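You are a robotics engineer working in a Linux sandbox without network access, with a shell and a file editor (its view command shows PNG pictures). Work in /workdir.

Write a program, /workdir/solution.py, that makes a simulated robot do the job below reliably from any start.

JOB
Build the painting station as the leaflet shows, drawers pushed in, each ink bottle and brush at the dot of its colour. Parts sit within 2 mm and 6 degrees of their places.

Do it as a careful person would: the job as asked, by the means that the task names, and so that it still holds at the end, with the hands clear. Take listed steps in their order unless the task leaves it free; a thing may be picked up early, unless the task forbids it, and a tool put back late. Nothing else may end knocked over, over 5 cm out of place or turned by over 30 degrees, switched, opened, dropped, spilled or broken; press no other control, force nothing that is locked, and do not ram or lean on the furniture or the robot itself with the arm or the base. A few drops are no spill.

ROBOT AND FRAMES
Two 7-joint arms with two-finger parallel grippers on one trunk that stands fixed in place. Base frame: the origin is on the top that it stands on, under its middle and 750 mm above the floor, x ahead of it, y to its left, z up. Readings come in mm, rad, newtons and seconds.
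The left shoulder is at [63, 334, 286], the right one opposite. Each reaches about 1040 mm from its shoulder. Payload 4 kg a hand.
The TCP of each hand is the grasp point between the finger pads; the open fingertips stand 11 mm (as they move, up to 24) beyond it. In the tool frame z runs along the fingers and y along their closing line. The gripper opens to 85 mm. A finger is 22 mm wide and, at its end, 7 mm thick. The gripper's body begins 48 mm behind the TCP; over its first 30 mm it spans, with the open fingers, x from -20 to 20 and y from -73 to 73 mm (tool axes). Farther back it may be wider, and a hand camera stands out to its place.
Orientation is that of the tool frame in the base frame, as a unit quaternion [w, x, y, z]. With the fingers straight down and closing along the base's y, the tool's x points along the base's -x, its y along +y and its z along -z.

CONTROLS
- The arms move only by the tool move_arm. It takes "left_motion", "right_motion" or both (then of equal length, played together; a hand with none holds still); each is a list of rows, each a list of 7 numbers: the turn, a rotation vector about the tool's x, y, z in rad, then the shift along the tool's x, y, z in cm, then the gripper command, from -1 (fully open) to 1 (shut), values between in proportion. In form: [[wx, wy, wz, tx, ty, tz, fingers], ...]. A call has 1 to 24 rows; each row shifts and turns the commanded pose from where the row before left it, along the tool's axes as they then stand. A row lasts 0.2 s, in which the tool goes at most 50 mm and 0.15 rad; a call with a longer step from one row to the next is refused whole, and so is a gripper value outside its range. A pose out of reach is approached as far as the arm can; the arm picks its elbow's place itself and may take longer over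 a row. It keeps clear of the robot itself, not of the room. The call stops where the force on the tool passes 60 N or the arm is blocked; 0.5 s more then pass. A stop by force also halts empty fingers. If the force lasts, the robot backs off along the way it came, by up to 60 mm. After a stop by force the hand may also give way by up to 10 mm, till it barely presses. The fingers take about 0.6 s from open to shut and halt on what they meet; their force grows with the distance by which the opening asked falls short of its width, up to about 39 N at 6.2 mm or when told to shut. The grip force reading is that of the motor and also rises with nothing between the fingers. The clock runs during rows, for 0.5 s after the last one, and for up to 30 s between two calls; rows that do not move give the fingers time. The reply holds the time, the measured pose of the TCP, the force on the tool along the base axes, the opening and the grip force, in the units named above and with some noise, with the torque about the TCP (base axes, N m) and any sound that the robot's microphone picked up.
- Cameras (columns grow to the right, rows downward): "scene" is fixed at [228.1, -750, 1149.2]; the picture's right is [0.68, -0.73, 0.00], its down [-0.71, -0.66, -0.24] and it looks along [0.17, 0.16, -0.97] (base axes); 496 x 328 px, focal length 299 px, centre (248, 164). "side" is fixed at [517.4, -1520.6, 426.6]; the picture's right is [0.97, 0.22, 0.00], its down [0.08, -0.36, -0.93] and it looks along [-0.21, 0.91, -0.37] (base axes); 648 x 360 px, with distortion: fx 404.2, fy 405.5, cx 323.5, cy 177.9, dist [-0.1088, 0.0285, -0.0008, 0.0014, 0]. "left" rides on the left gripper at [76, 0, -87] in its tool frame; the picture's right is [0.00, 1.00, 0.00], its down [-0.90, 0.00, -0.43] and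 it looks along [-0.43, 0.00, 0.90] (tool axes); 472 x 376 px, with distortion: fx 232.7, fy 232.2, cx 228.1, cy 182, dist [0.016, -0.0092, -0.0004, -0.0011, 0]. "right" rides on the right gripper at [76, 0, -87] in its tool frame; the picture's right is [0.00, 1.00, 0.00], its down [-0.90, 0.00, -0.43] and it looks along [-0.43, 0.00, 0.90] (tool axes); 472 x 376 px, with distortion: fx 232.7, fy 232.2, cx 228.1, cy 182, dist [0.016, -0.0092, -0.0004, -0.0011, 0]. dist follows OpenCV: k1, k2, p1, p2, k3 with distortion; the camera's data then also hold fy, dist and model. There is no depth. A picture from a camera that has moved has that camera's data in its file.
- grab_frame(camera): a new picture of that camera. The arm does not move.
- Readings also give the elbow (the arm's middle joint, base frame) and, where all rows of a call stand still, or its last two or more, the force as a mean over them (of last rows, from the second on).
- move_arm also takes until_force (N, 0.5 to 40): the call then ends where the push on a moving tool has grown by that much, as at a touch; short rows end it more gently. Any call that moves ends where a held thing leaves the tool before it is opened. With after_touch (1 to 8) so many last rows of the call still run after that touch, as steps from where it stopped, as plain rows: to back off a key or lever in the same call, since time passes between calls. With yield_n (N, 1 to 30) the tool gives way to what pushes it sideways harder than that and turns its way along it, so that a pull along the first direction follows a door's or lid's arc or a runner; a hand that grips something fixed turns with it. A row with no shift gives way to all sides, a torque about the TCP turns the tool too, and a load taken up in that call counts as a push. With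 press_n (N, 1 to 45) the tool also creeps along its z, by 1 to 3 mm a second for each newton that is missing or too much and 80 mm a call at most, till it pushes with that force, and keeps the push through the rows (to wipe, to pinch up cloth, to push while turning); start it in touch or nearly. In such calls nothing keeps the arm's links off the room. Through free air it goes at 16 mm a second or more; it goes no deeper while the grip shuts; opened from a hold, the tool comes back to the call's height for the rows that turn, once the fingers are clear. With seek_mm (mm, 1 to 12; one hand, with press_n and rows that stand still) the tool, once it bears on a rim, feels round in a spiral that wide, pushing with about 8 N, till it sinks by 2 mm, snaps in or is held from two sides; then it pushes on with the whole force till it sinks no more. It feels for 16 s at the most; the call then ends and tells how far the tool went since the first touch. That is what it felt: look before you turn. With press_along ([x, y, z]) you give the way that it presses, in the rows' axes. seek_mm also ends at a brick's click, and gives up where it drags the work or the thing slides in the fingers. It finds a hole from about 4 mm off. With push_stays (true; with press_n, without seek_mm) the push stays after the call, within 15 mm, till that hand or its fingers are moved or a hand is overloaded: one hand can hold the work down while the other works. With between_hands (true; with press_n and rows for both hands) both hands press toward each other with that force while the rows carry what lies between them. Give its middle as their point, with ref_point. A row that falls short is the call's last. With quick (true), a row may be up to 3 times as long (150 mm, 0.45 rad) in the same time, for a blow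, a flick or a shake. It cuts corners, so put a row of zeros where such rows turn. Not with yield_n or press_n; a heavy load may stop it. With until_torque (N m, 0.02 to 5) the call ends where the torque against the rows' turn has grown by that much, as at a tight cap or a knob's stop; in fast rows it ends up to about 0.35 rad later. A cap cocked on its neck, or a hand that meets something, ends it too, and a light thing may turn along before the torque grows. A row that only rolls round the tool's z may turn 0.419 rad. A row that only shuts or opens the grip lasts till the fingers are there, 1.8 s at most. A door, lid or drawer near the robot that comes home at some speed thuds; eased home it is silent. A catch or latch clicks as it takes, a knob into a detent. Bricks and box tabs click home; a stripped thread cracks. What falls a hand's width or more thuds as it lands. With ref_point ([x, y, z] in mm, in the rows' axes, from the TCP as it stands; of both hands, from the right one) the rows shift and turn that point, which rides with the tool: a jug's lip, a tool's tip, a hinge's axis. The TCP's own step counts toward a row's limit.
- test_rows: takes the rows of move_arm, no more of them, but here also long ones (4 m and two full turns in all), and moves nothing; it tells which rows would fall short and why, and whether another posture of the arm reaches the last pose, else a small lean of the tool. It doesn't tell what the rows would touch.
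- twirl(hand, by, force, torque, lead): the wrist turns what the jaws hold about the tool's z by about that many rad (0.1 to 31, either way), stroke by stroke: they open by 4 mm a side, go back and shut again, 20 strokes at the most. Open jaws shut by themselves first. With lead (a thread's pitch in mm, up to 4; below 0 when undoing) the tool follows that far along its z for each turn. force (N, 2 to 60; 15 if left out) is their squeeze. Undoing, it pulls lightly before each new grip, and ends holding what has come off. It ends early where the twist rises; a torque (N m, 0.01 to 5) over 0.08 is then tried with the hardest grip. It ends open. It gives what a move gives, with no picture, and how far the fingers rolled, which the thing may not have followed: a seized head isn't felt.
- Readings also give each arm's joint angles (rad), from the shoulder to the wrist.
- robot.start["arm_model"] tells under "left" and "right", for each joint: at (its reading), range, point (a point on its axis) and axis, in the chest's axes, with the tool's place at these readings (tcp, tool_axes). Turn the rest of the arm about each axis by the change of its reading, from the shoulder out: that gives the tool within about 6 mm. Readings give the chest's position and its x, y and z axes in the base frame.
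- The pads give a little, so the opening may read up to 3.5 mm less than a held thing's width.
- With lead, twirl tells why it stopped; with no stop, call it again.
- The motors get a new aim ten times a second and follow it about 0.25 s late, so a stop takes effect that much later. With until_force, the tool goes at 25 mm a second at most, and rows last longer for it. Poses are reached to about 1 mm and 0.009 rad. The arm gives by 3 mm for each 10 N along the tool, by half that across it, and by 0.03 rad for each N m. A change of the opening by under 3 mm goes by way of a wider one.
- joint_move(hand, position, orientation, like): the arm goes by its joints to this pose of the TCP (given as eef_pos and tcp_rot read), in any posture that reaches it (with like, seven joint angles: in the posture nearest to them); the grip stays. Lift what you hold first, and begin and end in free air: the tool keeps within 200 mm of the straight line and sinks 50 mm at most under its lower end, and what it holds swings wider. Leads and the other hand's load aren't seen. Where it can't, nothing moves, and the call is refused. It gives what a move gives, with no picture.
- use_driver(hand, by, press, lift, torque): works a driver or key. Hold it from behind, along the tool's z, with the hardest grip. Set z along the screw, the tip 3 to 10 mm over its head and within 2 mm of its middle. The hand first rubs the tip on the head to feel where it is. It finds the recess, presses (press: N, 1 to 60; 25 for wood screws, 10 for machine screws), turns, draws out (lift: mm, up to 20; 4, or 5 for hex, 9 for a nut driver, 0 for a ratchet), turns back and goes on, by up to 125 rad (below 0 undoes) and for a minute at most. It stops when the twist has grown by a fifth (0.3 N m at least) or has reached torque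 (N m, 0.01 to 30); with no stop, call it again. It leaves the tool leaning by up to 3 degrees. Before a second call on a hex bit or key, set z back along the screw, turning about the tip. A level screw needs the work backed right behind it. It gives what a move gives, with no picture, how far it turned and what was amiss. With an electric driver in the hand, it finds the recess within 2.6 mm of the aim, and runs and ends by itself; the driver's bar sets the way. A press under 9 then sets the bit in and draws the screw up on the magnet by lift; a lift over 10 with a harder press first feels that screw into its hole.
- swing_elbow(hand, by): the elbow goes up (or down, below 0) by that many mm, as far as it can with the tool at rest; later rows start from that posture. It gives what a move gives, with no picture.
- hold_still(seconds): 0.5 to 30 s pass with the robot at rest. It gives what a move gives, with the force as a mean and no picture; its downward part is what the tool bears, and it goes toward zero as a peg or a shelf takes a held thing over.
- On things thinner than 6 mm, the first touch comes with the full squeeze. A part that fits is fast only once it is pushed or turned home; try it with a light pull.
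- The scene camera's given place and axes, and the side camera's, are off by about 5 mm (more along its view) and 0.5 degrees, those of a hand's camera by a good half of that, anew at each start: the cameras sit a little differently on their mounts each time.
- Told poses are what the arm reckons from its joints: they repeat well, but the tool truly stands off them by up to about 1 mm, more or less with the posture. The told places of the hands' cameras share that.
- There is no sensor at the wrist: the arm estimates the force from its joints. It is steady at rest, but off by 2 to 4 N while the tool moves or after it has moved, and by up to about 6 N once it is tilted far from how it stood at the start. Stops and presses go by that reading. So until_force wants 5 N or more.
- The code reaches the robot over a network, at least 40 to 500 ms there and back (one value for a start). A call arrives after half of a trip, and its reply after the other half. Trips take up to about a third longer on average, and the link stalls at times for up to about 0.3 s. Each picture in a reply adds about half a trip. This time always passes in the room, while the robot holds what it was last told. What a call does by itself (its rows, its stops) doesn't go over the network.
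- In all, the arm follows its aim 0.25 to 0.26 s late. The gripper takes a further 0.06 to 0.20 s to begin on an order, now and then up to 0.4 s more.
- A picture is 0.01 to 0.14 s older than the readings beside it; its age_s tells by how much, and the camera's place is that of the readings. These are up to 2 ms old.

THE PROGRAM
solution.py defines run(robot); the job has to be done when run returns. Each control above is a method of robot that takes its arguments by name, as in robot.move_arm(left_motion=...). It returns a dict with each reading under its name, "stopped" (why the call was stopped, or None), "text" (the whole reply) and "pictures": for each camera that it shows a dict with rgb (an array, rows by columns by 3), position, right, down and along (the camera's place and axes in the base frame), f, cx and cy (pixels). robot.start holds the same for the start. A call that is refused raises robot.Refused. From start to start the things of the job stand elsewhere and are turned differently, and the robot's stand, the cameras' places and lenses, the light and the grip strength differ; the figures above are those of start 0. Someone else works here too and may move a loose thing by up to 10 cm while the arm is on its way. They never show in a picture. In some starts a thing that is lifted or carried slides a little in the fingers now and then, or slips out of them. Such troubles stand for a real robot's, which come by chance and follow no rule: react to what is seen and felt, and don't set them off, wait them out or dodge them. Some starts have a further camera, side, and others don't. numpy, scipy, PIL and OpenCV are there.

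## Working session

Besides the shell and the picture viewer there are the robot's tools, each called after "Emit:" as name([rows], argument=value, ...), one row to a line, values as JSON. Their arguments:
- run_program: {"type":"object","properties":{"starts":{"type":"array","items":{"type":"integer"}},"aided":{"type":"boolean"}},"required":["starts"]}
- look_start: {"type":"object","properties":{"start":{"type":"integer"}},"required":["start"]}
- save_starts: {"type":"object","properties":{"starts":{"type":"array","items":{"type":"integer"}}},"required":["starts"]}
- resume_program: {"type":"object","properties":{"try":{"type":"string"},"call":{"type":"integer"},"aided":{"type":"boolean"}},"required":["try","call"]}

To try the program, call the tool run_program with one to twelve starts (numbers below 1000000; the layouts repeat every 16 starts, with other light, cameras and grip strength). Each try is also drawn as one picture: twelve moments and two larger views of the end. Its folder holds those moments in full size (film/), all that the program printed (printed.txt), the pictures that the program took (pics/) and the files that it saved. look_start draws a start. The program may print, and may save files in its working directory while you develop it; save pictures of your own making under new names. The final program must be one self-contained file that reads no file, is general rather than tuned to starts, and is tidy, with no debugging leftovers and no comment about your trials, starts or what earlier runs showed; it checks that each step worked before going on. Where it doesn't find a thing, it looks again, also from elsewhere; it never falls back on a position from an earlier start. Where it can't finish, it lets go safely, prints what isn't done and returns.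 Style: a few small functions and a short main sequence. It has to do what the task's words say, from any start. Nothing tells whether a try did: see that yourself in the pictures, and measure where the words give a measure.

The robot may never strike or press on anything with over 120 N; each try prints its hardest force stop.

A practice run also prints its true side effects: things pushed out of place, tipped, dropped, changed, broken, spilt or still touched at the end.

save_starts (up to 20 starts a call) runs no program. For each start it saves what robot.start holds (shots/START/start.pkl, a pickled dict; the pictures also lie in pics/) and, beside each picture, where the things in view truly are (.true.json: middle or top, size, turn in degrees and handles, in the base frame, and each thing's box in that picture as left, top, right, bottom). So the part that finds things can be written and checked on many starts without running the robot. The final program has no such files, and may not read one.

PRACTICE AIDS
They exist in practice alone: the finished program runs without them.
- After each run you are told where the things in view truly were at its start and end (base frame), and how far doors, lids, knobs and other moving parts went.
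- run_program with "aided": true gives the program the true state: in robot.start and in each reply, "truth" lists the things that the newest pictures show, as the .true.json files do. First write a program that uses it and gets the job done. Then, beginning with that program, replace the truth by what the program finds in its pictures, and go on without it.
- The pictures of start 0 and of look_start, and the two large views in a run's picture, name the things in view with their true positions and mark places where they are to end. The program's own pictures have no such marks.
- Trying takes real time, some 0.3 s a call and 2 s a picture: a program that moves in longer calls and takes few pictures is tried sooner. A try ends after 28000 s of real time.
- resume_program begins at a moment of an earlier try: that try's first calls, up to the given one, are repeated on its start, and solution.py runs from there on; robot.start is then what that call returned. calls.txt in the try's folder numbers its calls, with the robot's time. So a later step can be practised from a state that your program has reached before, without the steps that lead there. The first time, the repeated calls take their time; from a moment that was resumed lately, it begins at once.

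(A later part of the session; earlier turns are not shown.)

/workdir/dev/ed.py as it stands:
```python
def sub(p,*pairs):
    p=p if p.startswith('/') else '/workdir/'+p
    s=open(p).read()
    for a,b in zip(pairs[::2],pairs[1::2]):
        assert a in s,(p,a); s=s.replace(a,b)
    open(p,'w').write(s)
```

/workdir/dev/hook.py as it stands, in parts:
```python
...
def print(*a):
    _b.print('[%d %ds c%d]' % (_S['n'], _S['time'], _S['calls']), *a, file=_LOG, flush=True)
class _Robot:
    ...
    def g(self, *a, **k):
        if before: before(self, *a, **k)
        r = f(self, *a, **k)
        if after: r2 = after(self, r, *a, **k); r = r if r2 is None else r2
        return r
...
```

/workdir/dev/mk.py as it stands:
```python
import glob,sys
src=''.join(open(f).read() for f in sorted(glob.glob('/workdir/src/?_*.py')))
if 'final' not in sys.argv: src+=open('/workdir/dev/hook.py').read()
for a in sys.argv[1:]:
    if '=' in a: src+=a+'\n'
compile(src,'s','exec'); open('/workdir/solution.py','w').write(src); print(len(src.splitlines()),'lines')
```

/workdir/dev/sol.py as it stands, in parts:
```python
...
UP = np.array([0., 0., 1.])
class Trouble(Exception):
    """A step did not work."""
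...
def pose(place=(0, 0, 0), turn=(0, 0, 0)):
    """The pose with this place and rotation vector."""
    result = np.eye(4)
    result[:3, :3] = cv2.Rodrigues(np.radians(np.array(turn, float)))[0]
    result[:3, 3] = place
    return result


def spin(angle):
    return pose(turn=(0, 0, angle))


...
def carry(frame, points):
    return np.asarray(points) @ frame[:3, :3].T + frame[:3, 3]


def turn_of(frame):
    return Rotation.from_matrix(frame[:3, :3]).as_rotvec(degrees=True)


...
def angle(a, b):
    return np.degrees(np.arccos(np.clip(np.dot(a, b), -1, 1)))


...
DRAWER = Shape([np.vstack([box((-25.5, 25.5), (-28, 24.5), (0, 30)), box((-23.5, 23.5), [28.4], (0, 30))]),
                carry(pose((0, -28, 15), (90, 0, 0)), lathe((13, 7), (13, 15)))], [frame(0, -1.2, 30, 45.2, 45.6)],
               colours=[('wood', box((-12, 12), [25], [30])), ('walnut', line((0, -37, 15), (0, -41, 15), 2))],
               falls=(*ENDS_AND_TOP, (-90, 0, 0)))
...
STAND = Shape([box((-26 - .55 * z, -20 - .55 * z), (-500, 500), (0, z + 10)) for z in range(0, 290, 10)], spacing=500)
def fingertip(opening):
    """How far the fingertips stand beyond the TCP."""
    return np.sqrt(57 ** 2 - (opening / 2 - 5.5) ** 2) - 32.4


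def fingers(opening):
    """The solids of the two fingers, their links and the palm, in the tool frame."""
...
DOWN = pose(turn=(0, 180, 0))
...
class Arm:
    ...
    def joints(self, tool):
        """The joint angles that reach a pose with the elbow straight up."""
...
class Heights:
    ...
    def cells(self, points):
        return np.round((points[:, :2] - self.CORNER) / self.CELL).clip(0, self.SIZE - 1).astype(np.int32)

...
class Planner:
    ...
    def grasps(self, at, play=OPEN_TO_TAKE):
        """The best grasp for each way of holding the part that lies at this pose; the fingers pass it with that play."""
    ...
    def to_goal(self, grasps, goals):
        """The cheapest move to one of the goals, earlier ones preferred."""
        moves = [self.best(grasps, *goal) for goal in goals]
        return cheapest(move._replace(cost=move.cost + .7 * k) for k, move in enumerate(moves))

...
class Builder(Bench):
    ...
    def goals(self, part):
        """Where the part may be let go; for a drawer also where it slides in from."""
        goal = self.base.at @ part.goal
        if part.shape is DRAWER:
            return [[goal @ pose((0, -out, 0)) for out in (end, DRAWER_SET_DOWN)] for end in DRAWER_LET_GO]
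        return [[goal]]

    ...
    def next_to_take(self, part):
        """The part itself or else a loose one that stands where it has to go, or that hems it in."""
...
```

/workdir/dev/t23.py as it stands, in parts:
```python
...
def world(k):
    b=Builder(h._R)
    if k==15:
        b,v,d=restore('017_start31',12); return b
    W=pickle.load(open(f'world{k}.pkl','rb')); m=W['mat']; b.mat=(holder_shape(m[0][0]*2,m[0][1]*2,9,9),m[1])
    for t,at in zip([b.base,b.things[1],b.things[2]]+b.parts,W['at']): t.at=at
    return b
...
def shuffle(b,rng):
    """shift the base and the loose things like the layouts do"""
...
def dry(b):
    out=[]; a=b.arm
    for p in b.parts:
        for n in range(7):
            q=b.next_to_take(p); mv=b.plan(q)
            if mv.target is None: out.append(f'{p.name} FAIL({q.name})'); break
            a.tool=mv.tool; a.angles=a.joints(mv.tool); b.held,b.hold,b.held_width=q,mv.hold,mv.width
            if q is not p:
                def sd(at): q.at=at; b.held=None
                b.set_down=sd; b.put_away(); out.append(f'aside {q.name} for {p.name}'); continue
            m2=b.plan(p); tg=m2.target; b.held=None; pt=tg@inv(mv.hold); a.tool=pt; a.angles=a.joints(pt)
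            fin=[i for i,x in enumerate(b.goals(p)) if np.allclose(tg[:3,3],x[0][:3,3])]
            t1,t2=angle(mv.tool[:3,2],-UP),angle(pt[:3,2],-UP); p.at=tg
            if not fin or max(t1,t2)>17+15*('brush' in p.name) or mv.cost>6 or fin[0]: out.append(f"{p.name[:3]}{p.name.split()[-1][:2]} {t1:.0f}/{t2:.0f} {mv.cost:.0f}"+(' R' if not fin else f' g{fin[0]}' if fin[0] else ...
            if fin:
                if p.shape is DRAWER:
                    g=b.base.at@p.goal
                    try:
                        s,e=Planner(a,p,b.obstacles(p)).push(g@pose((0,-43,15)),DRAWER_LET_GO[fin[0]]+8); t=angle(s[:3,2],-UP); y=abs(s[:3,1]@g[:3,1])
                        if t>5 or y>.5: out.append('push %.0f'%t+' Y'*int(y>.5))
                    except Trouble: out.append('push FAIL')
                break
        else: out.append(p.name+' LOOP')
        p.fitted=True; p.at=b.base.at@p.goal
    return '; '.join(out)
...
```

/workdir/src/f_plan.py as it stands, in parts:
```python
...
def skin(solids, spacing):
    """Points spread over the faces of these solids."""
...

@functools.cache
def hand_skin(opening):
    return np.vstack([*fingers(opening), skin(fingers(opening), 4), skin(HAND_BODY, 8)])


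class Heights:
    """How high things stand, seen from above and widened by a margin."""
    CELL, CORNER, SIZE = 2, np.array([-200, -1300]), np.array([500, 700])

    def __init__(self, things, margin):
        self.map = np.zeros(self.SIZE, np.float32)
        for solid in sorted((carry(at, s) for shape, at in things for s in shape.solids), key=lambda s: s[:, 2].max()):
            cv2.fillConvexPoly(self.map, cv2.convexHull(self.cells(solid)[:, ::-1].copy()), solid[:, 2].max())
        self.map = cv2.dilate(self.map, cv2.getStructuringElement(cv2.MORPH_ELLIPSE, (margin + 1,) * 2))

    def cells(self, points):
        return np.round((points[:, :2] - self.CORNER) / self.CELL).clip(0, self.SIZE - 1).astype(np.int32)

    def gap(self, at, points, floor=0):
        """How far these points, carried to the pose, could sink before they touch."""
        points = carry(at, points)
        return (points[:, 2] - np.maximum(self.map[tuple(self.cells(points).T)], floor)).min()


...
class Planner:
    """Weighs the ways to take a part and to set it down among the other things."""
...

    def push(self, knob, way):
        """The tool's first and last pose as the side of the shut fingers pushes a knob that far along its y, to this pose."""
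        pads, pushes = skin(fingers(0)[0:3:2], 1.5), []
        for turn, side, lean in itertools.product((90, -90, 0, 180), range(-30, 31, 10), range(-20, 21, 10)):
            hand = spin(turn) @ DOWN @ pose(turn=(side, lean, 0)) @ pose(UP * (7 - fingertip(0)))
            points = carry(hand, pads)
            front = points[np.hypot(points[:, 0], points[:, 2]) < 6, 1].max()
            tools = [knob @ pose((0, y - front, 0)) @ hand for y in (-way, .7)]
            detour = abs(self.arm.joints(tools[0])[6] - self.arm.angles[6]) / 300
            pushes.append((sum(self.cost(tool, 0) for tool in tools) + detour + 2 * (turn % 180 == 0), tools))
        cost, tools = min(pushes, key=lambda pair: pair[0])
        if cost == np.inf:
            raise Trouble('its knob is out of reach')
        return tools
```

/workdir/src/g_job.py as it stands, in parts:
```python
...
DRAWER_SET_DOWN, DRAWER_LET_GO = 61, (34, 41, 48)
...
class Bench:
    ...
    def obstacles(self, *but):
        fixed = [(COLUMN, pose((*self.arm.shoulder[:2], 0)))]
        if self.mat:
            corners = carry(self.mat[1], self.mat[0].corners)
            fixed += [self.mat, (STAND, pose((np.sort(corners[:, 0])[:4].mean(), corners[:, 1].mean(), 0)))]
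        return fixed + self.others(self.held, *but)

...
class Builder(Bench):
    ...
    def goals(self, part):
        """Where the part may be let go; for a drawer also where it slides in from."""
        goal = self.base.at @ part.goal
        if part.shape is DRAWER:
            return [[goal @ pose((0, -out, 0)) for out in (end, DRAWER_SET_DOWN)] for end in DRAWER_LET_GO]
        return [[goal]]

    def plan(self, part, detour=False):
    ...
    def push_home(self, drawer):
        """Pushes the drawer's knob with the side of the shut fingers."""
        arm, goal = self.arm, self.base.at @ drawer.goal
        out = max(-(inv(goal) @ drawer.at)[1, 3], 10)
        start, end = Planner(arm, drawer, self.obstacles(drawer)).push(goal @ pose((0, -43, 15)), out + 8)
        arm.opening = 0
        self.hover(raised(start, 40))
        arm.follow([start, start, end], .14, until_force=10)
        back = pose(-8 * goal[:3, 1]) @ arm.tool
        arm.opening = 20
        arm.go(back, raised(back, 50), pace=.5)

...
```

```bash
cd /workdir; cat > dev/e1.py <<'E'
from ed import sub
sub('src/f_plan.py',
'''    def push(self, knob, way):
        """The tool's first and last pose as the side of the shut fingers pushes a knob that far along its y, to this pose."""
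        pads, pushes = skin(fingers(0)[0:3:2], 1.5), []
        for turn, side, lean in itertools.product((90, -90, 0, 180), range(-30, 31, 10), range(-20, 21, 10)):
            hand = spin(turn) @ DOWN @ pose(turn=(side, lean, 0)) @ pose(UP * (7 - fingertip(0)))
            points = carry(hand, pads)
            front = points[np.hypot(points[:, 0], points[:, 2]) < 6, 1].max()
            tools = [knob @ pose((0, y - front, 0)) @ hand for y in (-way, .7)]
            detour = abs(self.arm.joints(tools[0])[6] - self.arm.angles[6]) / 300
            pushes.append((sum(self.cost(tool, 0) for tool in tools) + detour + 2 * (turn % 180 == 0), tools))
        cost, tools = min(pushes, key=lambda pair: pair[0])
        if cost == np.inf:
            raise Trouble('its knob is out of reach')
        return tools
''','''    def push(self, goal, out):
        """The tool's first and last pose for pushing home a drawer that stands so far out, or None."""
        pushes = [(np.inf, None)]
        for hand in knob_touches():
            tools = [goal @ pose((0, y, 0)) @ hand for y in (-out - 6, .7)]
            detour = abs(self.arm.joints(tools[0])[6] - self.arm.angles[6]) / 300
            pushes.append((sum(self.cost(tool, 0) for tool in tools) + detour + 2 * abs(hand[1, 1]), tools))
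        return min(pushes, key=lambda pair: pair[0])[1]
''',
'''class Heights:''','''@functools.cache
def knob_touches():
    """Poses of the tool, in a drawer's own axes, in which the side of the shut fingers touches its knob."""
    pads, tools = skin(fingers(0)[0:3:2], 1.5), []
    for turn, side, lean in itertools.product((90, -90, 0, 180), range(-30, 31, 10), range(-20, 21, 10)):
        hand = spin(turn) @ DOWN @ pose(turn=(side, lean, 0)) @ pose(UP * (7 - fingertip(0)))
        points = carry(hand, pads)
        tools.append(pose((0, -43 - points[np.hypot(points[:, 0], points[:, 2]) < 6, 1].max(), 15)) @ hand)
    return tools


class Heights:''')
sub('src/g_job.py',
'''        if part.shape is DRAWER:
            return [[goal @ pose((0, -out, 0)) for out in (end, DRAWER_SET_DOWN)] for end in DRAWER_LET_GO]
        return [[goal]]
''','''        if part.shape is not DRAWER:
            return [[goal]]
        planner = Planner(self.arm, part, self.obstacles(part))
        ends = [DRAWER_LET_GO[0], *(end for end in DRAWER_LET_GO[1:] if planner.push(goal, end + 1))]
        return [[goal @ pose((0, -out, 0)) for out in (end, DRAWER_SET_DOWN)] for end in ends]
''',
'''        out = max(-(inv(goal) @ drawer.at)[1, 3], 10)
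        start, end = Planner(arm, drawer, self.obstacles(drawer)).push(goal @ pose((0, -43, 15)), out + 8)
''','''        push = Planner(arm, drawer, self.obstacles(drawer)).push(goal, max(-(inv(goal) @ drawer.at)[1, 3], 15))
        if push is None:
            raise Trouble('its knob is out of reach')
        start, end = push
''')
sub('dev/t23.py','''s,e=Planner(a,p,b.obstacles(p)).push(g@pose((0,-43,15)),DRAWER_LET_GO[fin[0]]+8);''','''s,e=Planner(a,p,b.obstacles(p)).push(g,-(inv(g)@tg)[1,3]);''','except Trouble: out','except TypeError: out')
E
PYTHONPATH=dev python dev/e1.py; cd dev; python t23.py 7 9 10; timeout 520 python t23.py rand 0 20 > o1.txt 2>&1 & timeout 500 python t23.py rand 20 40 > o2.txt 2>&1; sleep 20; cat o1.txt o2.txt
```

```text
7 26 dradr 1/0 7 R; push 10; dradr 15/15 6 g1; push 10
9 25 push 20; dradr 8/8 6 R; push 10
10 24 dradr 1/0 5 R; push 10; purbo 30/30 4
Still running in the background as job /tmp/bash_jobs.1000/2370fa976d16 (pid 18707).
```

```bash
sleep 30; cd /workdir/dev; cat o1.txt o2.txt
```

```text
0 108 [ 266. -623.] 44.0 dradr 0/0 2 g1; dradr 0/0 2 g1 R1
1 14 [ 242. -595.] 114.0 dradr 8/8 2 g1; dradr 0/0 2 g1 R0
2 23 [ 313. -577.] -120.0 dradr 8/8 5 g1 R0
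3 16 [ 254. -612.] 98.0 dradr 0/0 2 g1 R0
4 15 [ 295. -578.] -130.0 dradr 0/0 3 g2; dradr 0/0 4 g2 R0
5 14 [ 290. -559.] 69.0 dradr 8/8 2 g1; dradr 0/0 2 g1 R0
6 14 [ 248. -646.] -102.0 dradr 8/8 3 g1; dradr 0/0 2 g1 R0
7 15 [ 286. -570.] 71.0  R0
8 15 [ 291. -660.] 84.0 dradr 0/0 2 g1 R0
9 14 [ 291. -600.] 117.0 dradr 8/8 2 g1 R0
10 51 [ 352. -667.] -124.0 aside drawer for drawer; dradr 0/0 4 g1 R0
11 184 [ 201. -553.] -103.0 dradr 30/30 8 g2; dradr 15/15 5 g1; aside red brush for rail; rail FAIL(rail) R1
12 16 [ 286. -568.] 106.0 dradr 0/0 2 g1 R0
13 17 [ 339. -510.] 67.0 aside yellow bottle for drawer; dradr 0/0 2 g1 R0
20 16 [ 223. -583.] -88.0 dradr 15/15 5 g1; dradr 8/8 2 g1 R0
21 16 [ 288. -579.] 51.0 dradr 8/8 2 g1; dradr 0/0 2 g1 R0
22 27 [ 240. -582.] 124.0 dradr 0/0 2 g1 R0
23 16 [ 272. -586.] 53.0 dradr 0/0 2 g1; dradr 0/0 2 g1 R0
24 14 [ 233. -659.] -89.0  R0
25 26 [ 282. -617.] 116.0 dradr 0/0 3 g1; dradr 0/0 2 g1 R1
26 15 [ 302. -664.] 110.0 dradr 8/8 3 g2 R0
27 47 [ 263. -616.] -107.0 dradr 0/0 2 g1 R0
28 15 [ 340. -503.] -135.0 dradr 8/8 3 g1; dradr 0/0 3 g2 R0
29 51 [ 287. -594.] 118.0 aside yellow bottle for drawer; dradr 0/0 3 g1 R0
30 94 [ 266. -593.] 99.0 dradr 0/0 2 g1 R1
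31 14 [ 346. -594.] -93.0  R0
32 46 [ 272. -553.] 135.0 dradr 8/8 3 g1 R0
33 25 [ 245. -593.] -114.0 dradr 8/8 4 g1 R1
34 27 [ 301. -571.] 127.0 dradr 0/0 2 g1; dradr 8/8 2 g1 R1
35 15 [ 343. -555.] -60.0 dradr 8/8 3 g1; dradr 8/8 3 g1 R0
```

```bash
cd /workdir/dev; cat > t24.py <<'E'
from t23 import *
s=int(sys.argv[1]); b=world(s%16); shuffle(b,np.random.default_rng(s))
for p in b.parts:
    if p.name==sys.argv[2]: break
    p.fitted=True; p.at=b.base.at@p.goal
pl=Planner(b.arm,p,b.obstacles(p)); G=pl.grasps(p.at); print(p.at[:3,3],turn_of(p.at),len(G),(b.base.at@p.goal)[:3,3])
im=cv2.cvtColor(np.clip(pl.tight.map*2.5,0,255).astype(np.uint8),8)
cv2.polylines(im,[cv2.convexHull(pl.tight.cells(carry(p.at,p.shape.corners))[:,::-1].copy())],1,(0,0,255))
cv2.imwrite('/workdir/v/a.png',cv2.resize(im[80:420,100:600],None,fx=2,fy=2))
for g in G: print(round(g.cost,1), round(angle(g.tool[:3,2],-UP)), round(pl.to_goal([g],b.goals(p)).cost,1))
E
python t24.py 11 rail
```

```text
[ 175.02 -233.1     0.  ] [  0.     0.   -71.21] 0 [ 215.09 -629.53   69.  ]
```

View /workdir/v/a.png

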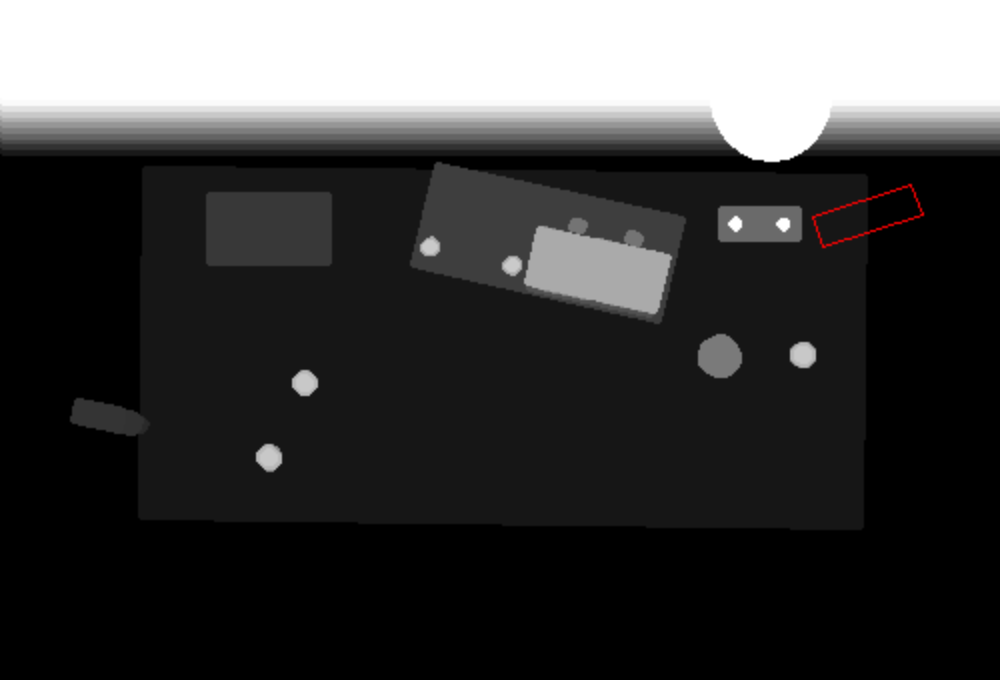

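```bash
cd /workdir; python dev/mk.py
```

```text
1444 lines
```

Emit:
run_program(starts=[34,35,38,39,40,42,45,47], aided=true)

```text
start 34: the program ran to its end; ended at 525 s after 315 calls; force stops 0; side effects: none; picture: runs/018_start34/film.png
truly, at the start (base frame, mm): station base middle [325.0, -600.0, 21.0], turned 90.0 degrees; station upright middle [245.0, -880.0, 40.0], turned 90.0 degrees; station upright middle [245.0, -835.0, 40.0], turned 90.0 degrees; station upright middle [245.0, -790.0, 40.0], turned 90.0 degrees; bottle deck middle [475.0, -632.0, 15.0], turned -43.0 degrees; little drawer middle [412.0, -942.0, 24.0], turned 123.0 degrees; little drawer middle [376.0, -814.0, 24.0], turned -66.0 degrees; rail post middle [320.0, -410.0, 43.0], turned 90.0 degrees; rail post middle [320.0, -350.0, 43.0], turned 90.0 degrees; brush rail middle [275.0, -231.0, 13.0], turned 71.0 degrees; water pot middle [370.0, -377.0, 29.0], turned 69.0 degrees; yellow ink bottle middle [447.0, -814.0, 45.0], turned 108.0 degrees; orange ink bottle middle [476.0, -353.0, 45.0], turned -134.0 degrees; purple ink bottle middle [358.0, -1035.0, 36.0], turned -28.0 degrees; teal ink bottle middle [546.0, -849.0, 36.0], turned 99.0 degrees; red mop brush middle [235.0, -321.0, 94.0], turned 90.0 degrees
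truly, at the end (base frame, mm): station base middle [325.0, -600.0, 21.0], turned 90.0 degrees; station upright middle [309.0, -596.0, 40.0], turned 90.0 degrees; station upright middle [309.0, -654.0, 40.0], turned 90.0 degrees; station upright middle [309.0, -712.0, 40.0], turned 90.0 degrees; bottle deck middle [309.0, -655.0, 62.0], turned 90.0 degrees; little drawer middle [315.0, -626.0, 40.0], turned 90.0 degrees; little drawer middle [316.0, -683.0, 40.0], turned 90.0 degrees; rail post middle [295.0, -486.0, 47.0], turned 31.0 degrees; rail post middle [295.0, -570.0, 47.0], turned 152.0 degrees; brush rail middle [295.0, -529.0, 74.0], turned 90.0 degrees; water pot middle [347.0, -529.0, 39.0], turned -49.0 degrees; yellow ink bottle middle [305.0, -696.0, 96.0], turned 7.0 degrees; orange ink bottle middle [304.0, -672.0, 96.0], turned 23.0 degrees; purple ink bottle middle [304.0, -638.0, 96.0], turned -38.0 degrees; teal ink bottle middle [303.0, -613.0, 96.0], turned 116.0 degrees; red mop brush middle [295.0, -544.0, 99.0], turned 42.0 degrees

start 35: the program ran to its end; ended at 512 s after 313 calls; force stops 0; side effects: none; picture: runs/018_start35/film.png
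truly, at the start (base frame, mm): station base middle [326.0, -587.0, 21.0], turned 91.0 degrees; station upright middle [249.0, -868.0, 40.0], turned 91.0 degrees; station upright middle [249.0, -823.0, 40.0], turned 91.0 degrees; station upright middle [248.0, -778.0, 40.0], turned 91.0 degrees; bottle deck middle [481.0, -595.0, 15.0], turned 91.0 degrees; little drawer middle [365.0, -927.0, 24.0], turned 161.0 degrees; little drawer middle [333.0, -765.0, 24.0], turned -4.0 degrees; rail post middle [319.0, -397.0, 43.0], turned 91.0 degrees; rail post middle [318.0, -337.0, 43.0], turned 91.0 degrees; brush rail middle [448.0, -461.0, 14.0], turned 124.0 degrees; water pot middle [499.0, -231.0, 29.0], turned 48.0 degrees; yellow ink bottle middle [465.0, -710.0, 45.0], turned 89.0 degrees; orange ink bottle middle [426.0, -241.0, 45.0], turned -59.0 degrees; purple ink bottle middle [490.0, -918.0, 45.0], turned -84.0 degrees; teal ink bottle middle [439.0, -782.0, 45.0], turned -72.0 degrees; red mop brush middle [233.0, -309.0, 94.0], turned 91.0 degrees
truly, at the end (base frame, mm): station base middle [321.0, -585.0, 21.0], turned 91.0 degrees; station upright middle [306.0, -640.0, 40.0], turned 91.0 degrees; station upright middle [307.0, -698.0, 40.0], turned 91.0 degrees; station upright middle [305.0, -582.0, 40.0], turned 91.0 degrees; bottle deck middle [306.0, -640.0, 62.0], turned 91.0 degrees; little drawer middle [313.0, -669.0, 40.0], turned 91.0 degrees; little drawer middle [312.0, -610.0, 40.0], turned 91.0 degrees; rail post middle [290.0, -472.0, 47.0], turned 58.0 degrees; rail post middle [291.0, -556.0, 47.0], turned 136.0 degrees; brush rail middle [291.0, -514.0, 74.0], turned 91.0 degrees; water pot middle [342.0, -513.0, 39.0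], turned 98.0 degrees; yellow ink bottle middle [302.0, -681.0, 96.0], turned 138.0 degrees; orange ink bottle middle [301.0, -656.0, 96.0], turned -37.0 degrees; purple ink bottle middle [301.0, -622.0, 96.0], turned -75.0 degrees; teal ink bottle middle [300.0, -598.0, 96.0], turned -41.0 degrees; red mop brush middle [290.0, -529.0, 99.0], turned 129.0 degrees

start 38: the program ran to its end; ended at 585 s after 314 calls; force stops 0; side effects: none; picture: runs/018_start38/film.png
truly, at the start (base frame, mm): station base middle [233.0, -648.0, 21.0], turned 66.0 degrees; station upright middle [191.0, -910.0, 40.0], turned 89.0 degrees; station upright middle [192.0, -865.0, 40.0], turned 89.0 degrees; station upright middle [193.0, -820.0, 40.0], turned 89.0 degrees; bottle deck middle [432.0, -726.0, 15.0], turned -2.0 degrees; little drawer middle [283.0, -908.0, 24.0], turned -149.0 degrees; little drawer middle [310.0, -827.0, 24.0], turned 89.0 degrees; rail post middle [275.0, -441.0, 43.0], turned 89.0 degrees; rail post middle [276.0, -381.0, 43.0], turned 89.0 degrees; brush rail middle [362.0, -422.0, 14.0], turned 163.0 degrees; water pot middle [199.0, -300.0, 29.0], turned -173.0 degrees; yellow ink bottle middle [471.0, -821.0, 45.0], turned -50.0 degrees; orange ink bottle middle [431.0, -280.0, 45.0], turned -108.0 degrees; purple ink bottle middle [390.0, -906.0, 45.0], turned 79.0 degrees; teal ink bottle middle [446.0, -871.0, 45.0], turned 44.0 degrees; red mop brush middle [191.0, -350.0, 94.0], turned 89.0 degrees
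truly, at the end (base frame, mm): station base middle [228.0, -649.0, 21.0], turned 65.0 degrees; station upright middle [166.0, -744.0, 40.0], turned 65.0 degrees; station upright middle [191.0, -691.0, 40.0], turned 65.0 degrees; station upright middle [216.0, -639.0, 40.0], turned 65.0 degrees; bottle deck middle [191.0, -692.0, 62.0], turned 65.0 degrees; little drawer middle [184.0, -720.0, 40.0], turned 65.0 degrees; little drawer middle [209.0, -668.0, 40.0], turned 65.0 degrees; rail post middle [214.0, -609.0, 47.0], turned 175.0 degrees; rail post middle [250.0, -533.0, 47.0], turned 109.0 degrees; brush rail middle [232.0, -572.0, 74.0], turned 65.0 degrees; water pot middle [279.0, -593.0, 39.0], turned 137.0 degrees; yellow ink bottle middle [169.0, -727.0, 96.0], turned 156.0 degrees; orange ink bottle middle [179.0, -705.0, 96.0], turned -32.0 degrees; purple ink bottle middle [194.0, -675.0, 96.0], turned 53.0 degrees; teal ink bottle middle [204.0, -652.0, 96.0], turned 37.0 degrees; red mop brush middle [224.0, -586.0, 99.0], turned 120.0 degrees

start 39: the program ran to its end; ended at 591 s after 339 calls; force stops 0; side effects: none; picture: runs/018_start39/film.png
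truly, at the start (base frame, mm): station base middle [199.0, -627.0, 21.0], turned -94.0 degrees; station upright middle [195.0, -880.0, 40.0], turned 90.0 degrees; station upright middle [195.0, -835.0, 40.0], turned 90.0 degrees; station upright middle [195.0, -790.0, 40.0], turned 90.0 degrees; bottle deck middle [392.0, -641.0, 15.0], turned 89.0 degrees; little drawer middle [359.0, -948.0, 24.0], turned 161.0 degrees; little drawer middle [329.0, -785.0, 24.0], turned -29.0 degrees; rail post middle [270.0, -410.0, 43.0], turned 90.0 degrees; rail post middle [270.0, -350.0, 43.0], turned 90.0 degrees; brush rail middle [469.0, -441.0, 14.0], turned 109.0 degrees; water pot middle [363.0, -488.0, 29.0], turned 12.0 degrees; yellow ink bottle middle [479.0, -710.0, 45.0], turned 130.0 degrees; orange ink bottle middle [482.0, -278.0, 45.0], turned -34.0 degrees; purple ink bottle middle [496.0, -845.0, 36.0], turned -137.0 degrees; teal ink bottle middle [400.0, -808.0, 45.0], turned 49.0 degrees; red mop brush middle [185.0, -321.0, 94.0], turned 90.0 degrees
truly, at the end (base frame, mm): station base middle [199.0, -627.0, 21.0], turned -94.0 degrees; station upright middle [219.0, -574.0, 40.0], turned 86.0 degrees; station upright middle [223.0, -516.0, 40.0], turned 86.0 degrees; station upright middle [215.0, -632.0, 40.0], turned 86.0 degrees; bottle deck middle [219.0, -575.0, 62.0], turned -94.0 degrees; little drawer middle [210.0, -603.0, 40.0], turned -94.0 degrees; little drawer middle [214.0, -545.0, 40.0], turned -94.0 degrees; rail post middle [221.0, -743.0, 47.0], turned 114.0 degrees; rail post middle [227.0, -659.0, 47.0], turned -3.0 degrees; brush rail middle [224.0, -701.0, 74.0], turned -94.0 degrees; water pot middle [172.0, -697.0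, 39.0], turned -142.0 degrees; yellow ink bottle middle [226.0, -535.0, 96.0], turned 145.0 degrees; orange ink bottle middle [225.0, -558.0, 96.0], turned -29.0 degrees; purple ink bottle middle [223.0, -593.0, 96.0], turned -145.0 degrees; teal ink bottle middle [222.0, -617.0, 96.0], turned 58.0 degrees; red mop brush middle [224.0, -687.0, 99.0], turned -65.0 degrees

start 40: the program ran to its end; ended at 510 s after 318 calls; force stops 0; side effects: none; picture: runs/018_start40/film.png
truly, at the start (base frame, mm): station base middle [255.0, -654.0, 21.0], turned -61.0 degrees; station upright middle [195.0, -930.0, 40.0], turned 90.0 degrees; station upright middle [195.0, -885.0, 40.0], turned 90.0 degrees; station upright middle [195.0, -840.0, 40.0], turned 90.0 degrees; bottle deck middle [430.0, -660.0, 15.0], turned 90.0 degrees; little drawer middle [336.0, -957.0, 24.0], turned -27.0 degrees; little drawer middle [321.0, -846.0, 24.0], turned -143.0 degrees; rail post middle [270.0, -460.0, 43.0], turned 90.0 degrees; rail post middle [270.0, -400.0, 43.0], turned 90.0 degrees; brush rail middle [452.0, -461.0, 14.0], turned -12.0 degrees; water pot middle [434.0, -369.0, 29.0], turned 63.0 degrees; yellow ink bottle middle [496.0, -741.0, 36.0], turned 64.0 degrees; orange ink bottle middle [342.0, -265.0, 36.0], turned 21.0 degrees; purple ink bottle middle [450.0, -909.0, 45.0], turned -62.0 degrees; teal ink bottle middle [498.0, -854.0, 36.0], turned 121.0 degrees; red mop brush middle [185.0, -371.0, 94.0], turned 90.0 degrees
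truly, at the end (base frame, mm): station base middle [255.0, -654.0, 21.0], turned -61.0 degrees; station upright middle [215.0, -548.0, 40.0], turned 119.0 degrees; station upright middle [243.0, -599.0, 40.0], turned 119.0 degrees; station upright middle [271.0, -650.0, 40.0], turned 119.0 degrees; bottle deck middle [244.0, -599.0, 62.0], turned -61.0 degrees; little drawer middle [252.0, -628.0, 40.0], turned -61.0 degrees; little drawer middle [224.0, -577.0, 40.0], turned -61.0 degrees; rail post middle [336.0, -740.0, 47.0], turned -6.0 degrees; rail post middle [296.0, -666.0, 47.0], turned 59.0 degrees; brush rail middle [316.0, -703.0, 74.0], turned -61.0 degrees; water pot middle [271.0, -728.0, 39.0], turned 83.0 degrees; yellow ink bottle middle [228.0, -561.0, 96.0], turned -137.0 degrees; orange ink bottle middle [240.0, -582.0, 96.0], turned 75.0 degrees; purple ink bottle middle [256.0, -612.0, 96.0], turned -64.0 degrees; teal ink bottle middle [268.0, -633.0, 96.0], turned 129.0 degrees; red mop brush middle [307.0, -689.0, 99.0], turned 59.0 degrees

start 42: the program ran to its end; ended at 1289 s after 530 calls; force stops 0; side effects: none; picture: runs/018_start42/film.png
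truly, at the start (base frame, mm): station base middle [314.0, -608.0, 21.0], turned -92.0 degrees; station upright middle [245.0, -918.0, 40.0], turned 90.0 degrees; station upright middle [246.0, -873.0, 40.0], turned 90.0 degrees; station upright middle [246.0, -828.0, 40.0], turned 90.0 degrees; bottle deck middle [466.0, -664.0, 15.0], turned 152.0 degrees; little drawer middle [409.0, -917.0, 24.0], turned -158.0 degrees; little drawer middle [324.0, -835.0, 24.0], turned -171.0 degrees; rail post middle [322.0, -449.0, 43.0], turned 90.0 degrees; rail post middle [322.0, -389.0, 43.0], turned 90.0 degrees; brush rail middle [297.0, -264.0, 12.0], turned 38.0 degrees; water pot middle [433.0, -433.0, 29.0], turned 91.0 degrees; yellow ink bottle middle [433.0, -812.0, 45.0], turned -175.0 degrees; orange ink bottle middle [435.0, -362.0, 45.0], turned 62.0 degrees; purple ink bottle middle [427.0, -1100.0, 36.0], turned 18.0 degrees; teal ink bottle middle [489.0, -857.0, 45.0], turned 55.0 degrees; red mop brush middle [237.0, -359.0, 94.0], turned 90.0 degrees
truly, at the end (base frame, mm): station base middle [311.0, -608.0, 21.0], turned -92.0 degrees; station upright middle [331.0, -497.0, 40.0], turned 88.0 degrees; station upright middle [327.0, -613.0, 40.0], turned -92.0 degrees; station upright middle [329.0, -555.0, 40.0], turned 88.0 degrees; bottle deck middle [330.0, -555.0, 62.0], turned -92.0 degrees; little drawer middle [321.0, -583.0, 40.0], turned -92.0 degrees; little drawer middle [323.0, -525.0, 40.0], turned 88.0 degrees; rail post middle [337.0, -723.0, 47.0], turned 95.0 degrees; rail post middle [340.0, -639.0, 47.0], turned -40.0 degrees; brush rail middle [338.0, -681.0, 74.0], turned -92.0 degrees; water pot middle [287.0, -679.0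, 39.0], turned 138.0 degrees; yellow ink bottle middle [336.0, -514.0, 96.0], turned -130.0 degrees; orange ink bottle middle [336.0, -539.0, 96.0], turned -96.0 degrees; purple ink bottle middle [334.0, -573.0, 96.0], turned -180.0 degrees; teal ink bottle middle [334.0, -596.0, 96.0], turned 38.0 degrees; red mop brush middle [367.0, -433.0, 20.0], turned -42.0 degrees

start 45: the program ran to its end; ended at 614 s after 342 calls; force stops 0; side effects: none; picture: runs/018_start45/film.png
truly, at the start (base frame, mm): station base middle [322.0, -546.0, 21.0], turned 90.0 degrees; station upright middle [244.0, -827.0, 40.0], turned 90.0 degrees; station upright middle [244.0, -782.0, 40.0], turned 90.0 degrees; station upright middle [243.0, -737.0, 40.0], turned 90.0 degrees; bottle deck middle [500.0, -562.0, 15.0], turned -88.0 degrees; little drawer middle [335.0, -814.0, 24.0], turned 88.0 degrees; little drawer middle [375.0, -743.0, 24.0], turned -88.0 degrees; rail post middle [317.0, -356.0, 43.0], turned 90.0 degrees; rail post middle [316.0, -296.0, 43.0], turned 90.0 degrees; brush rail middle [435.0, -342.0, 14.0], turned -158.0 degrees; water pot middle [292.0, -236.0, 29.0], turned 166.0 degrees; yellow ink bottle middle [411.0, -662.0, 45.0], turned -162.0 degrees; orange ink bottle middle [543.0, -235.0, 36.0], turned 36.0 degrees; purple ink bottle middle [508.0, -857.0, 45.0], turned -109.0 degrees; teal ink bottle middle [477.0, -732.0, 45.0], turned -78.0 degrees; red mop brush middle [231.0, -268.0, 94.0], turned 90.0 degrees
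truly, at the end (base frame, mm): station base middle [323.0, -547.0, 21.0], turned 90.0 degrees; station upright middle [308.0, -659.0, 40.0], turned 90.0 degrees; station upright middle [307.0, -543.0, 40.0], turned -90.0 degrees; station upright middle [307.0, -601.0, 40.0], turned 90.0 degrees; bottle deck middle [307.0, -601.0, 62.0], turned 91.0 degrees; little drawer middle [313.0, -572.0, 40.0], turned 90.0 degrees; little drawer middle [314.0, -630.0, 40.0], turned 90.0 degrees; rail post middle [292.0, -433.0, 47.0], turned 48.0 degrees; rail post middle [293.0, -517.0, 47.0], turned 167.0 degrees; brush rail middle [292.0, -475.0, 74.0], turned 90.0 degrees; water pot middle [345.0, -474.0, 39.0], turned -175.0 degrees; yellow ink bottle middle [303.0, -641.0, 96.0], turned -164.0 degrees; orange ink bottle middle [302.0, -618.0, 96.0], turned 13.0 degrees; purple ink bottle middle [302.0, -584.0, 96.0], turned 94.0 degrees; teal ink bottle middle [302.0, -560.0, 96.0], turned 71.0 degrees; red mop brush middle [293.0, -491.0, 99.0], turned 80.0 degrees

start 47: the program ran to its end; ended at 938 s after 434 calls; force stops 0; side effects: none; picture: runs/018_start47/film.png
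truly, at the start (base frame, mm): station base middle [325.0, -550.0, 21.0], turned 90.0 degrees; station upright middle [245.0, -830.0, 40.0], turned 90.0 degrees; station upright middle [245.0, -785.0, 40.0], turned 90.0 degrees; station upright middle [245.0, -740.0, 40.0], turned 90.0 degrees; bottle deck middle [505.0, -540.0, 15.0], turned 88.0 degrees; little drawer middle [386.0, -891.0, 24.0], turned -82.0 degrees; little drawer middle [417.0, -686.0, 24.0], turned -3.0 degrees; rail post middle [320.0, -360.0, 43.0], turned 90.0 degrees; rail post middle [320.0, -300.0, 43.0], turned 90.0 degrees; brush rail middle [445.0, -385.0, 14.0], turned 174.0 degrees; water pot middle [219.0, -500.0, 29.0], turned 123.0 degrees; yellow ink bottle middle [488.0, -657.0, 45.0], turned -20.0 degrees; orange ink bottle middle [534.0, -271.0, 45.0], turned 153.0 degrees; purple ink bottle middle [515.0, -879.0, 45.0], turned -111.0 degrees; teal ink bottle middle [452.0, -818.0, 45.0], turned 125.0 degrees; red mop brush middle [235.0, -271.0, 94.0], turned 90.0 degrees
truly, at the end (base frame, mm): station base middle [325.0, -550.0, 21.0], turned 90.0 degrees; station upright middle [309.0, -546.0, 40.0], turned -90.0 degrees; station upright middle [309.0, -604.0, 40.0], turned 90.0 degrees; station upright middle [309.0, -662.0, 40.0], turned 90.0 degrees; bottle deck middle [309.0, -604.0, 62.0], turned 90.0 degrees; little drawer middle [316.0, -575.0, 40.0], turned 90.0 degrees; little drawer middle [315.0, -633.0, 40.0], turned 90.0 degrees; rail post middle [295.0, -438.0, 47.0], turned 33.0 degrees; rail post middle [321.0, -511.0, 32.0], turned 110.0 degrees; brush rail middle [319.0, -474.0, 68.0], turned 125.0 degrees; water pot middle [348.0, -478.0,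 39.0], turned 175.0 degrees; yellow ink bottle middle [304.0, -645.0, 96.0], turned 63.0 degrees; orange ink bottle middle [304.0, -621.0, 96.0], turned 113.0 degrees; purple ink bottle middle [304.0, -587.0, 96.0], turned -174.0 degrees; teal ink bottle middle [304.0, -563.0, 96.0], turned -81.0 degrees; red mop brush middle [187.0, -505.0, 13.0], turned 141.0 degrees
                          ~~~~~~^^^^^^^
TypeError: 'NoneType' object is not subscriptable
```

```bash
cd /workdir; python dev/lg.py 018 brief | cut -c1-3500; ls runs/018_start34 | grep -v pkl
```

```text
== 018_start34 ; 12 upr; 18 upr; 24 upr S(-1.2,-1.1,11.7)! F; 30 dec; 36 dra; 41 dra; 46 pos h(-0.2,-0,-0.1;-0.3)54; 52 pos; 58 rai; 64 wat; 70 yel; 76 ora; 82 pur; 88 tea; 94 red; 100 blu; 106 ins V(-2.0,-1.5,-0.1)83 V(-1.4,-0.9,-0.2)86 <107 524s end, real 874 cpu 73>
== 018_start35 ; 12 upr; 18 upr; 24 upr S(-0.6,-0.3,12.5)! F S(1.7,4.4,0.7)! g(1.8,4.7,0.1)96; 30 dec; 36 dra; 41 dra; 46 pos; 52 pos; 58 rai; 64 wat; 70 yel; 76 ora; 82 pur; 88 tea; 94 red V(1.4,-0.3,-0.3)84; 100 blu; 106 ins <107 511s end, real 915 cpu 84>
== 018_start38 ; 12 upr S(-0.2,-0.5,10)! F S(-1.3,6.5,0.1)! g(-1.9,5.6,-0.5)86; 18 upr h(-0.8,1.1,-0;0)52; 24 upr; 30 dec; 36 dra; 41 dra; 46 pos h(-0.4,0.1,-0.1;-0.6)49; 52 pos; 58 rai; 64 wat; 70 yel; 76 ora; 82 pur; 88 tea; 94 red; 100 blu S(0.4,1.1,6.9)! F; 106 ins V(-1.8,-0.1,-0.2)84 V(-1.3,-0,-0.3)86 V(-1.4,-0.7,-0.4)86 V(-1.5,0.1,-0)81 <107 584s end, real 988 cpu 64>
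== 018_start39 ; 12 upr S(-0.7,-0.3,11.9)! F; 18 upr; 24 upr; 30 dec; 36 dra R V(0.3,0.4,-0)45; 44 dra; 49 pos; 55 pos; 61 rai; 67 wat; 73 yel; 79 ora; 85 pur; 91 tea; 97 red h(3.4,0.5,-0.7;2.1)73 S(-3.7,0.6,-0.3) V(2.2,-1.7,-0.5)79 <103 546s search: red brush> <105 553s found: [ 227. -683.   19.] [-0.03 -0.04  1.  ]> g(0.1,-0.8,0.2)65 V(1.0,-0.4,0)56; 106 blu S(-0.3,-0.1,-3.7) S(-1.1,0.6,-5.6); 112 ins V(1.4,-0.5,-0.1)79 V(1.4,-1.0,-0.1)79 V(1.4,-0.5,-0.1)80 <113 591s end, real 985 cpu 81>
== 018_start40 ; 12 upr h(-0.3,0.1,0;0)44; 18 upr; 24 upr; 30 dec; 36 dra; 41 dra; 46 pos h(-0.3,-0.1,-0.1;-0.4)51; 52 pos; 58 rai; 64 wat; 70 yel; 76 ora; 82 pur; 88 tea S(-1.9,0.2,-0.8); 94 red V(1.5,2.5,-0.4)80 <100 470s search: red brush> <102 474s found: [ 307. -688.   19.] [ 0.03 -0.    1.  ]> V(0.9,2.3,-0.1)82; 103 blu; 109 ins V(-1.1,-0.3,-0)58 <110 509s end, real 865 cpu 65>
== 018_start42 ; 12 upr; 18 upr; 24 upr; 30 dec; 36 dra R h(0.3,0.6,-1.8;1.2)31 <42 263s slid: [  5.5   0.5 -13.7] [-0.  25.4 -0.5] agree 0.44> <42 263s drawer: it has shifted in the fingers> R h(1.3,-0.2,-0.2;3.4)28 <43 284s slid: [10.6 -0.6  2.8] [ 0.2 36.5 -0.1] agree 0.59> <43 284s drawer: it has shifted in the fingers> R h(0.2,-0.1,0.1;0.1)52 <45 319s search: drawer> <47 331s found: [ 446. -554.   37.] [-0.7  -0.71  0.01]> <48 352s search: drawer> <50 362s found: [ 446. -555.   37.] [-0.7  -0.71  0.01]> <51 373s search: drawer> <53 382s found: [ 446. -554.   37.] [-0.7  -0.71  0.01]> P54 z37 t30/60 P57 z37 t30/60 R P63 z9 t0/0 g(-1.0,-2.0,0.1)89 V(-0.6,0.3,0)54; 61 dra; 66 pos; 72 pos; 78 rai; 84 wat; 90 yel; 96 ora; 102 pur; 108 tea; 114 red S(1.8,-0.6,62.8)! F h(-2.5,0.3,-0.3;-1.3)63 S(1.9,-1.4,59.0) <119 793s red brush: it did not go in> h(-3.6,-0.3,-0.4;-2.0)55 <120 799s slid: [-3.8 -0.1 -0.4] [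 0.2 -6.6 -0. ] agree 0.87> <120 799s red brush: it has shifted in the fingers> S(0.8,-0.4,62.9)! F h(-3.7,-0.2,-0.8;-2.1)79 S(6.2,-2.5,61.2) <123 826s red brush: it did not go in> h(5.3,-0.1,-1.4;3.8)65 <124 839s slid: [-0.1  0.   0.4] [ 0.1  3.8 -0. ] agree 0.65> <124 839s red brush: it has shifted in the fingers> h(-5.0,0.1,-0.4;-3.1)69 S(0.7,-0.9,67.4)! F S(2.9,-1.3,66.1) <127 870s red brush: it did not go in> h(-3.5,-0.1,0.4;-2.4)90 S(1.8,-2.6,69.0)! F S(0.6,-3.5,68.4) <130 904s red brush: it did not go in> S(1.5,1.6,66.5)! F S(0.7,1.7,64.7) <133 945s red brush: it did not go in> S(1.3,0.3,63.7)! F S(-3.1,1.1,3.3)! <136 973s red brush: it did not go in> h(2.5,-0.4,-1.1;1.9)85 S(1.9,0.4,65.5)! F S(3.6,0.6,65.4) <139 1017s red brush: it did not go in> S(1.2,1.2,68.4)! F S(-3.9,-0.2,13.1)! <142 1060s red brush: it did not go in> S(1.6,1.7,67.5)! F S(2.7,-1.6,66.1) <145 1094s red brush: it did not go in> S(0.6,0.8,66.8)! F S(-0.7,2.9,12.7)! <148 1132s red brush: it did not go in> S(0.6,1.6,67.3)! F S(-0.8,5.1,13.2)! <151 1160s red brush: it did not go in> S(0.5,1.2,67.1)! F S(-2.8,-2.4,61.9) <154 1193s red brush: it did not go in> S(2.4,0.3,67.0)! F S(2.5,-1.7,65.4) <157 1227s red brush: it did not go in> S(1.6,-0.8,66.8)! F S(1.1,-2.1,66.7) <160 1269s red brush: it did not go in> <160 1274s Stopped: the red brush could not be fitted.> <160 1277s put: away> R <161 1289s Not done: red brush, blue brush> <161 1289s end, real 2385 cpu 230>
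== 018_start45 ; 12 upr; 18 upr; 24 upr; 30 dec; 36 dra <38 205s put: away> R R; 47 dra; 52 pos h(-0.3,0.1,-0.1;-0.5)48; 58 pos; 64 rai; 70 wat; 76 yel; 82 ora; 88 pur; 94 tea; 100 red V(-0.8,-1.4,0)52; 106 blu S(0.4,-1.0,61.9)! F; 112 ins <113 613s end, real 1036 cpu 88>
== 018_start47 ; 12 upr S(0.4,-0.6,11.9)! F S(1.9,0.7,0.1)!; 18 upr; 24 upr; 30 dec; 36 dra; 41 dra <42 215s drawer: the fingers met something beside it> <43 221s search: drawer> <45 229s found: [ 392. -831.    7.] [0. 0. 1.]>; 50 pos h(-0.3,-0.1,-0.1;-0.4)53; 56 pos; 62 rai; 68 wat; 74 yel; 80 ora <82 396s stopped: stopped in row 18 (right hand): the held thing left the tool; the commanded pose > <82 396s text: heard: thud> <82 396s orange bottle: the arm was stopped (stopped in row 18 (right hand): the held thing left th> <82 399s search: orange bottle> <84 405s found: [ 433. -549.   19.] [ 0.41 -0.91 -0.  ]> R S(0.3,-0.4,7.7)! F S(3.9,-0,-0.1)!; 93 pur; 99 tea; 105 red S(1.9,-1.1,7.6)! F S(-3.1,-1.3,5.8) <110 668s red brush: it did not go in> h(-3.8,-0,0.9;-2.4)86 S(0.9,-0.7,62.8)! F S(-1.4,0.3,8.2)! <113 699s red brush: it did not go in> S(0.2,-1.4,61.9)! F h(-3.2,0.5,-0.3;-1.6)48 S(18.9,6.6,-9.6)! <116 718s red brush: it did not go in> h(-2.9,-0.2,-0.7;-1.5)69 S(2.1,-1.0,11.0)! F S(2.1,0.4,9.4) <119 750s red brush: it did not go in> h(-3.2,-0.1,-0.8;-1.7)70 h(-3.0,0,0.4;-2.0)79 S(1.1,-1.5,13.8)! F h(-2.8,-0,0.2;-1.9)57 S(4.0,-0.4,13.3) <122 782s red brush: it did not go in> h(-4.1,-0.3,0.6;-2.9)88 <123 794s search: base> <125 799s red brush: the base was not where it had been> g(-1.9,0.5,-0.1)86 S(-1.0,-1.9,69.2)! F S(1.8,-6.1,11.9)! <128 831s red brush: it did not go in> S(1.1,1.0,12.0)! F S(0.3,1.4,9.9) <131 863s red brush: it did not go in> S(0.9,-0.1,2.4)! V(0.6,0.6,-0)14 <135 883s search: red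 brush> <137 889s found: [ 237. -441.   12.] [-0.62 -0.79  0.  ]> V(3.4,-0.1,0)37 <139 899s search: red brush> <141 906s found: [ 237. -441.   12.] [-0.62 -0.79  0.  ]> <142 938s Traceback (most recent call last):>
  File "solution.py", line 1442, in run
    try: _run(_Robot(robot))
         ~~~~^^^^^^^^^^^^^^^
  File "solution.py", line 1334, in run
    builder.fit_part(part)
    ~~~~~~~~~~~~~~~~^^^^^^
  File "solution.py", line 1398, in g
    r = f(self, *a, **k)
  File "solution.py", line 1301, in fit_part
    self.advance(part, detour=failures >= 3)
    ~~~~~~~~~~~~^^^^^^^^^^^^^^^^^^^^^^^^^^^^
  File "solution.py", line 1272, in advance
    self.take(self.next_to_take(part))
    ~~~~~~~~~^^^^^^^^^^^^^^^^^^^^^^^^^
  File "solution.py", line 1158, in take
    arm, move = self.arm, self.sight(part)
                          ~~~~~~~~~~^^^^^^
  File "solution.py", line 1152, in sight
    return self.plan(part)
           ~~~~~~~~~^^^^^^
  File "solution.py", line 1381, in _logged_plan
    if _s._getframe(1).f_locals.get('value', 0) > .5: print('   plan', part.name, part.at[:3, 3].round(1), 'score %.2f cost %.1f tilt %.0f/%.0f' % (_s
                                                                                                                                                      
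TypeError: 'NoneType' object is not subscriptable
 <142 938s end, real 1768 cpu 303>
calls.txt
film
film.png
log.txt
pics
printed.txt
solution.py
```

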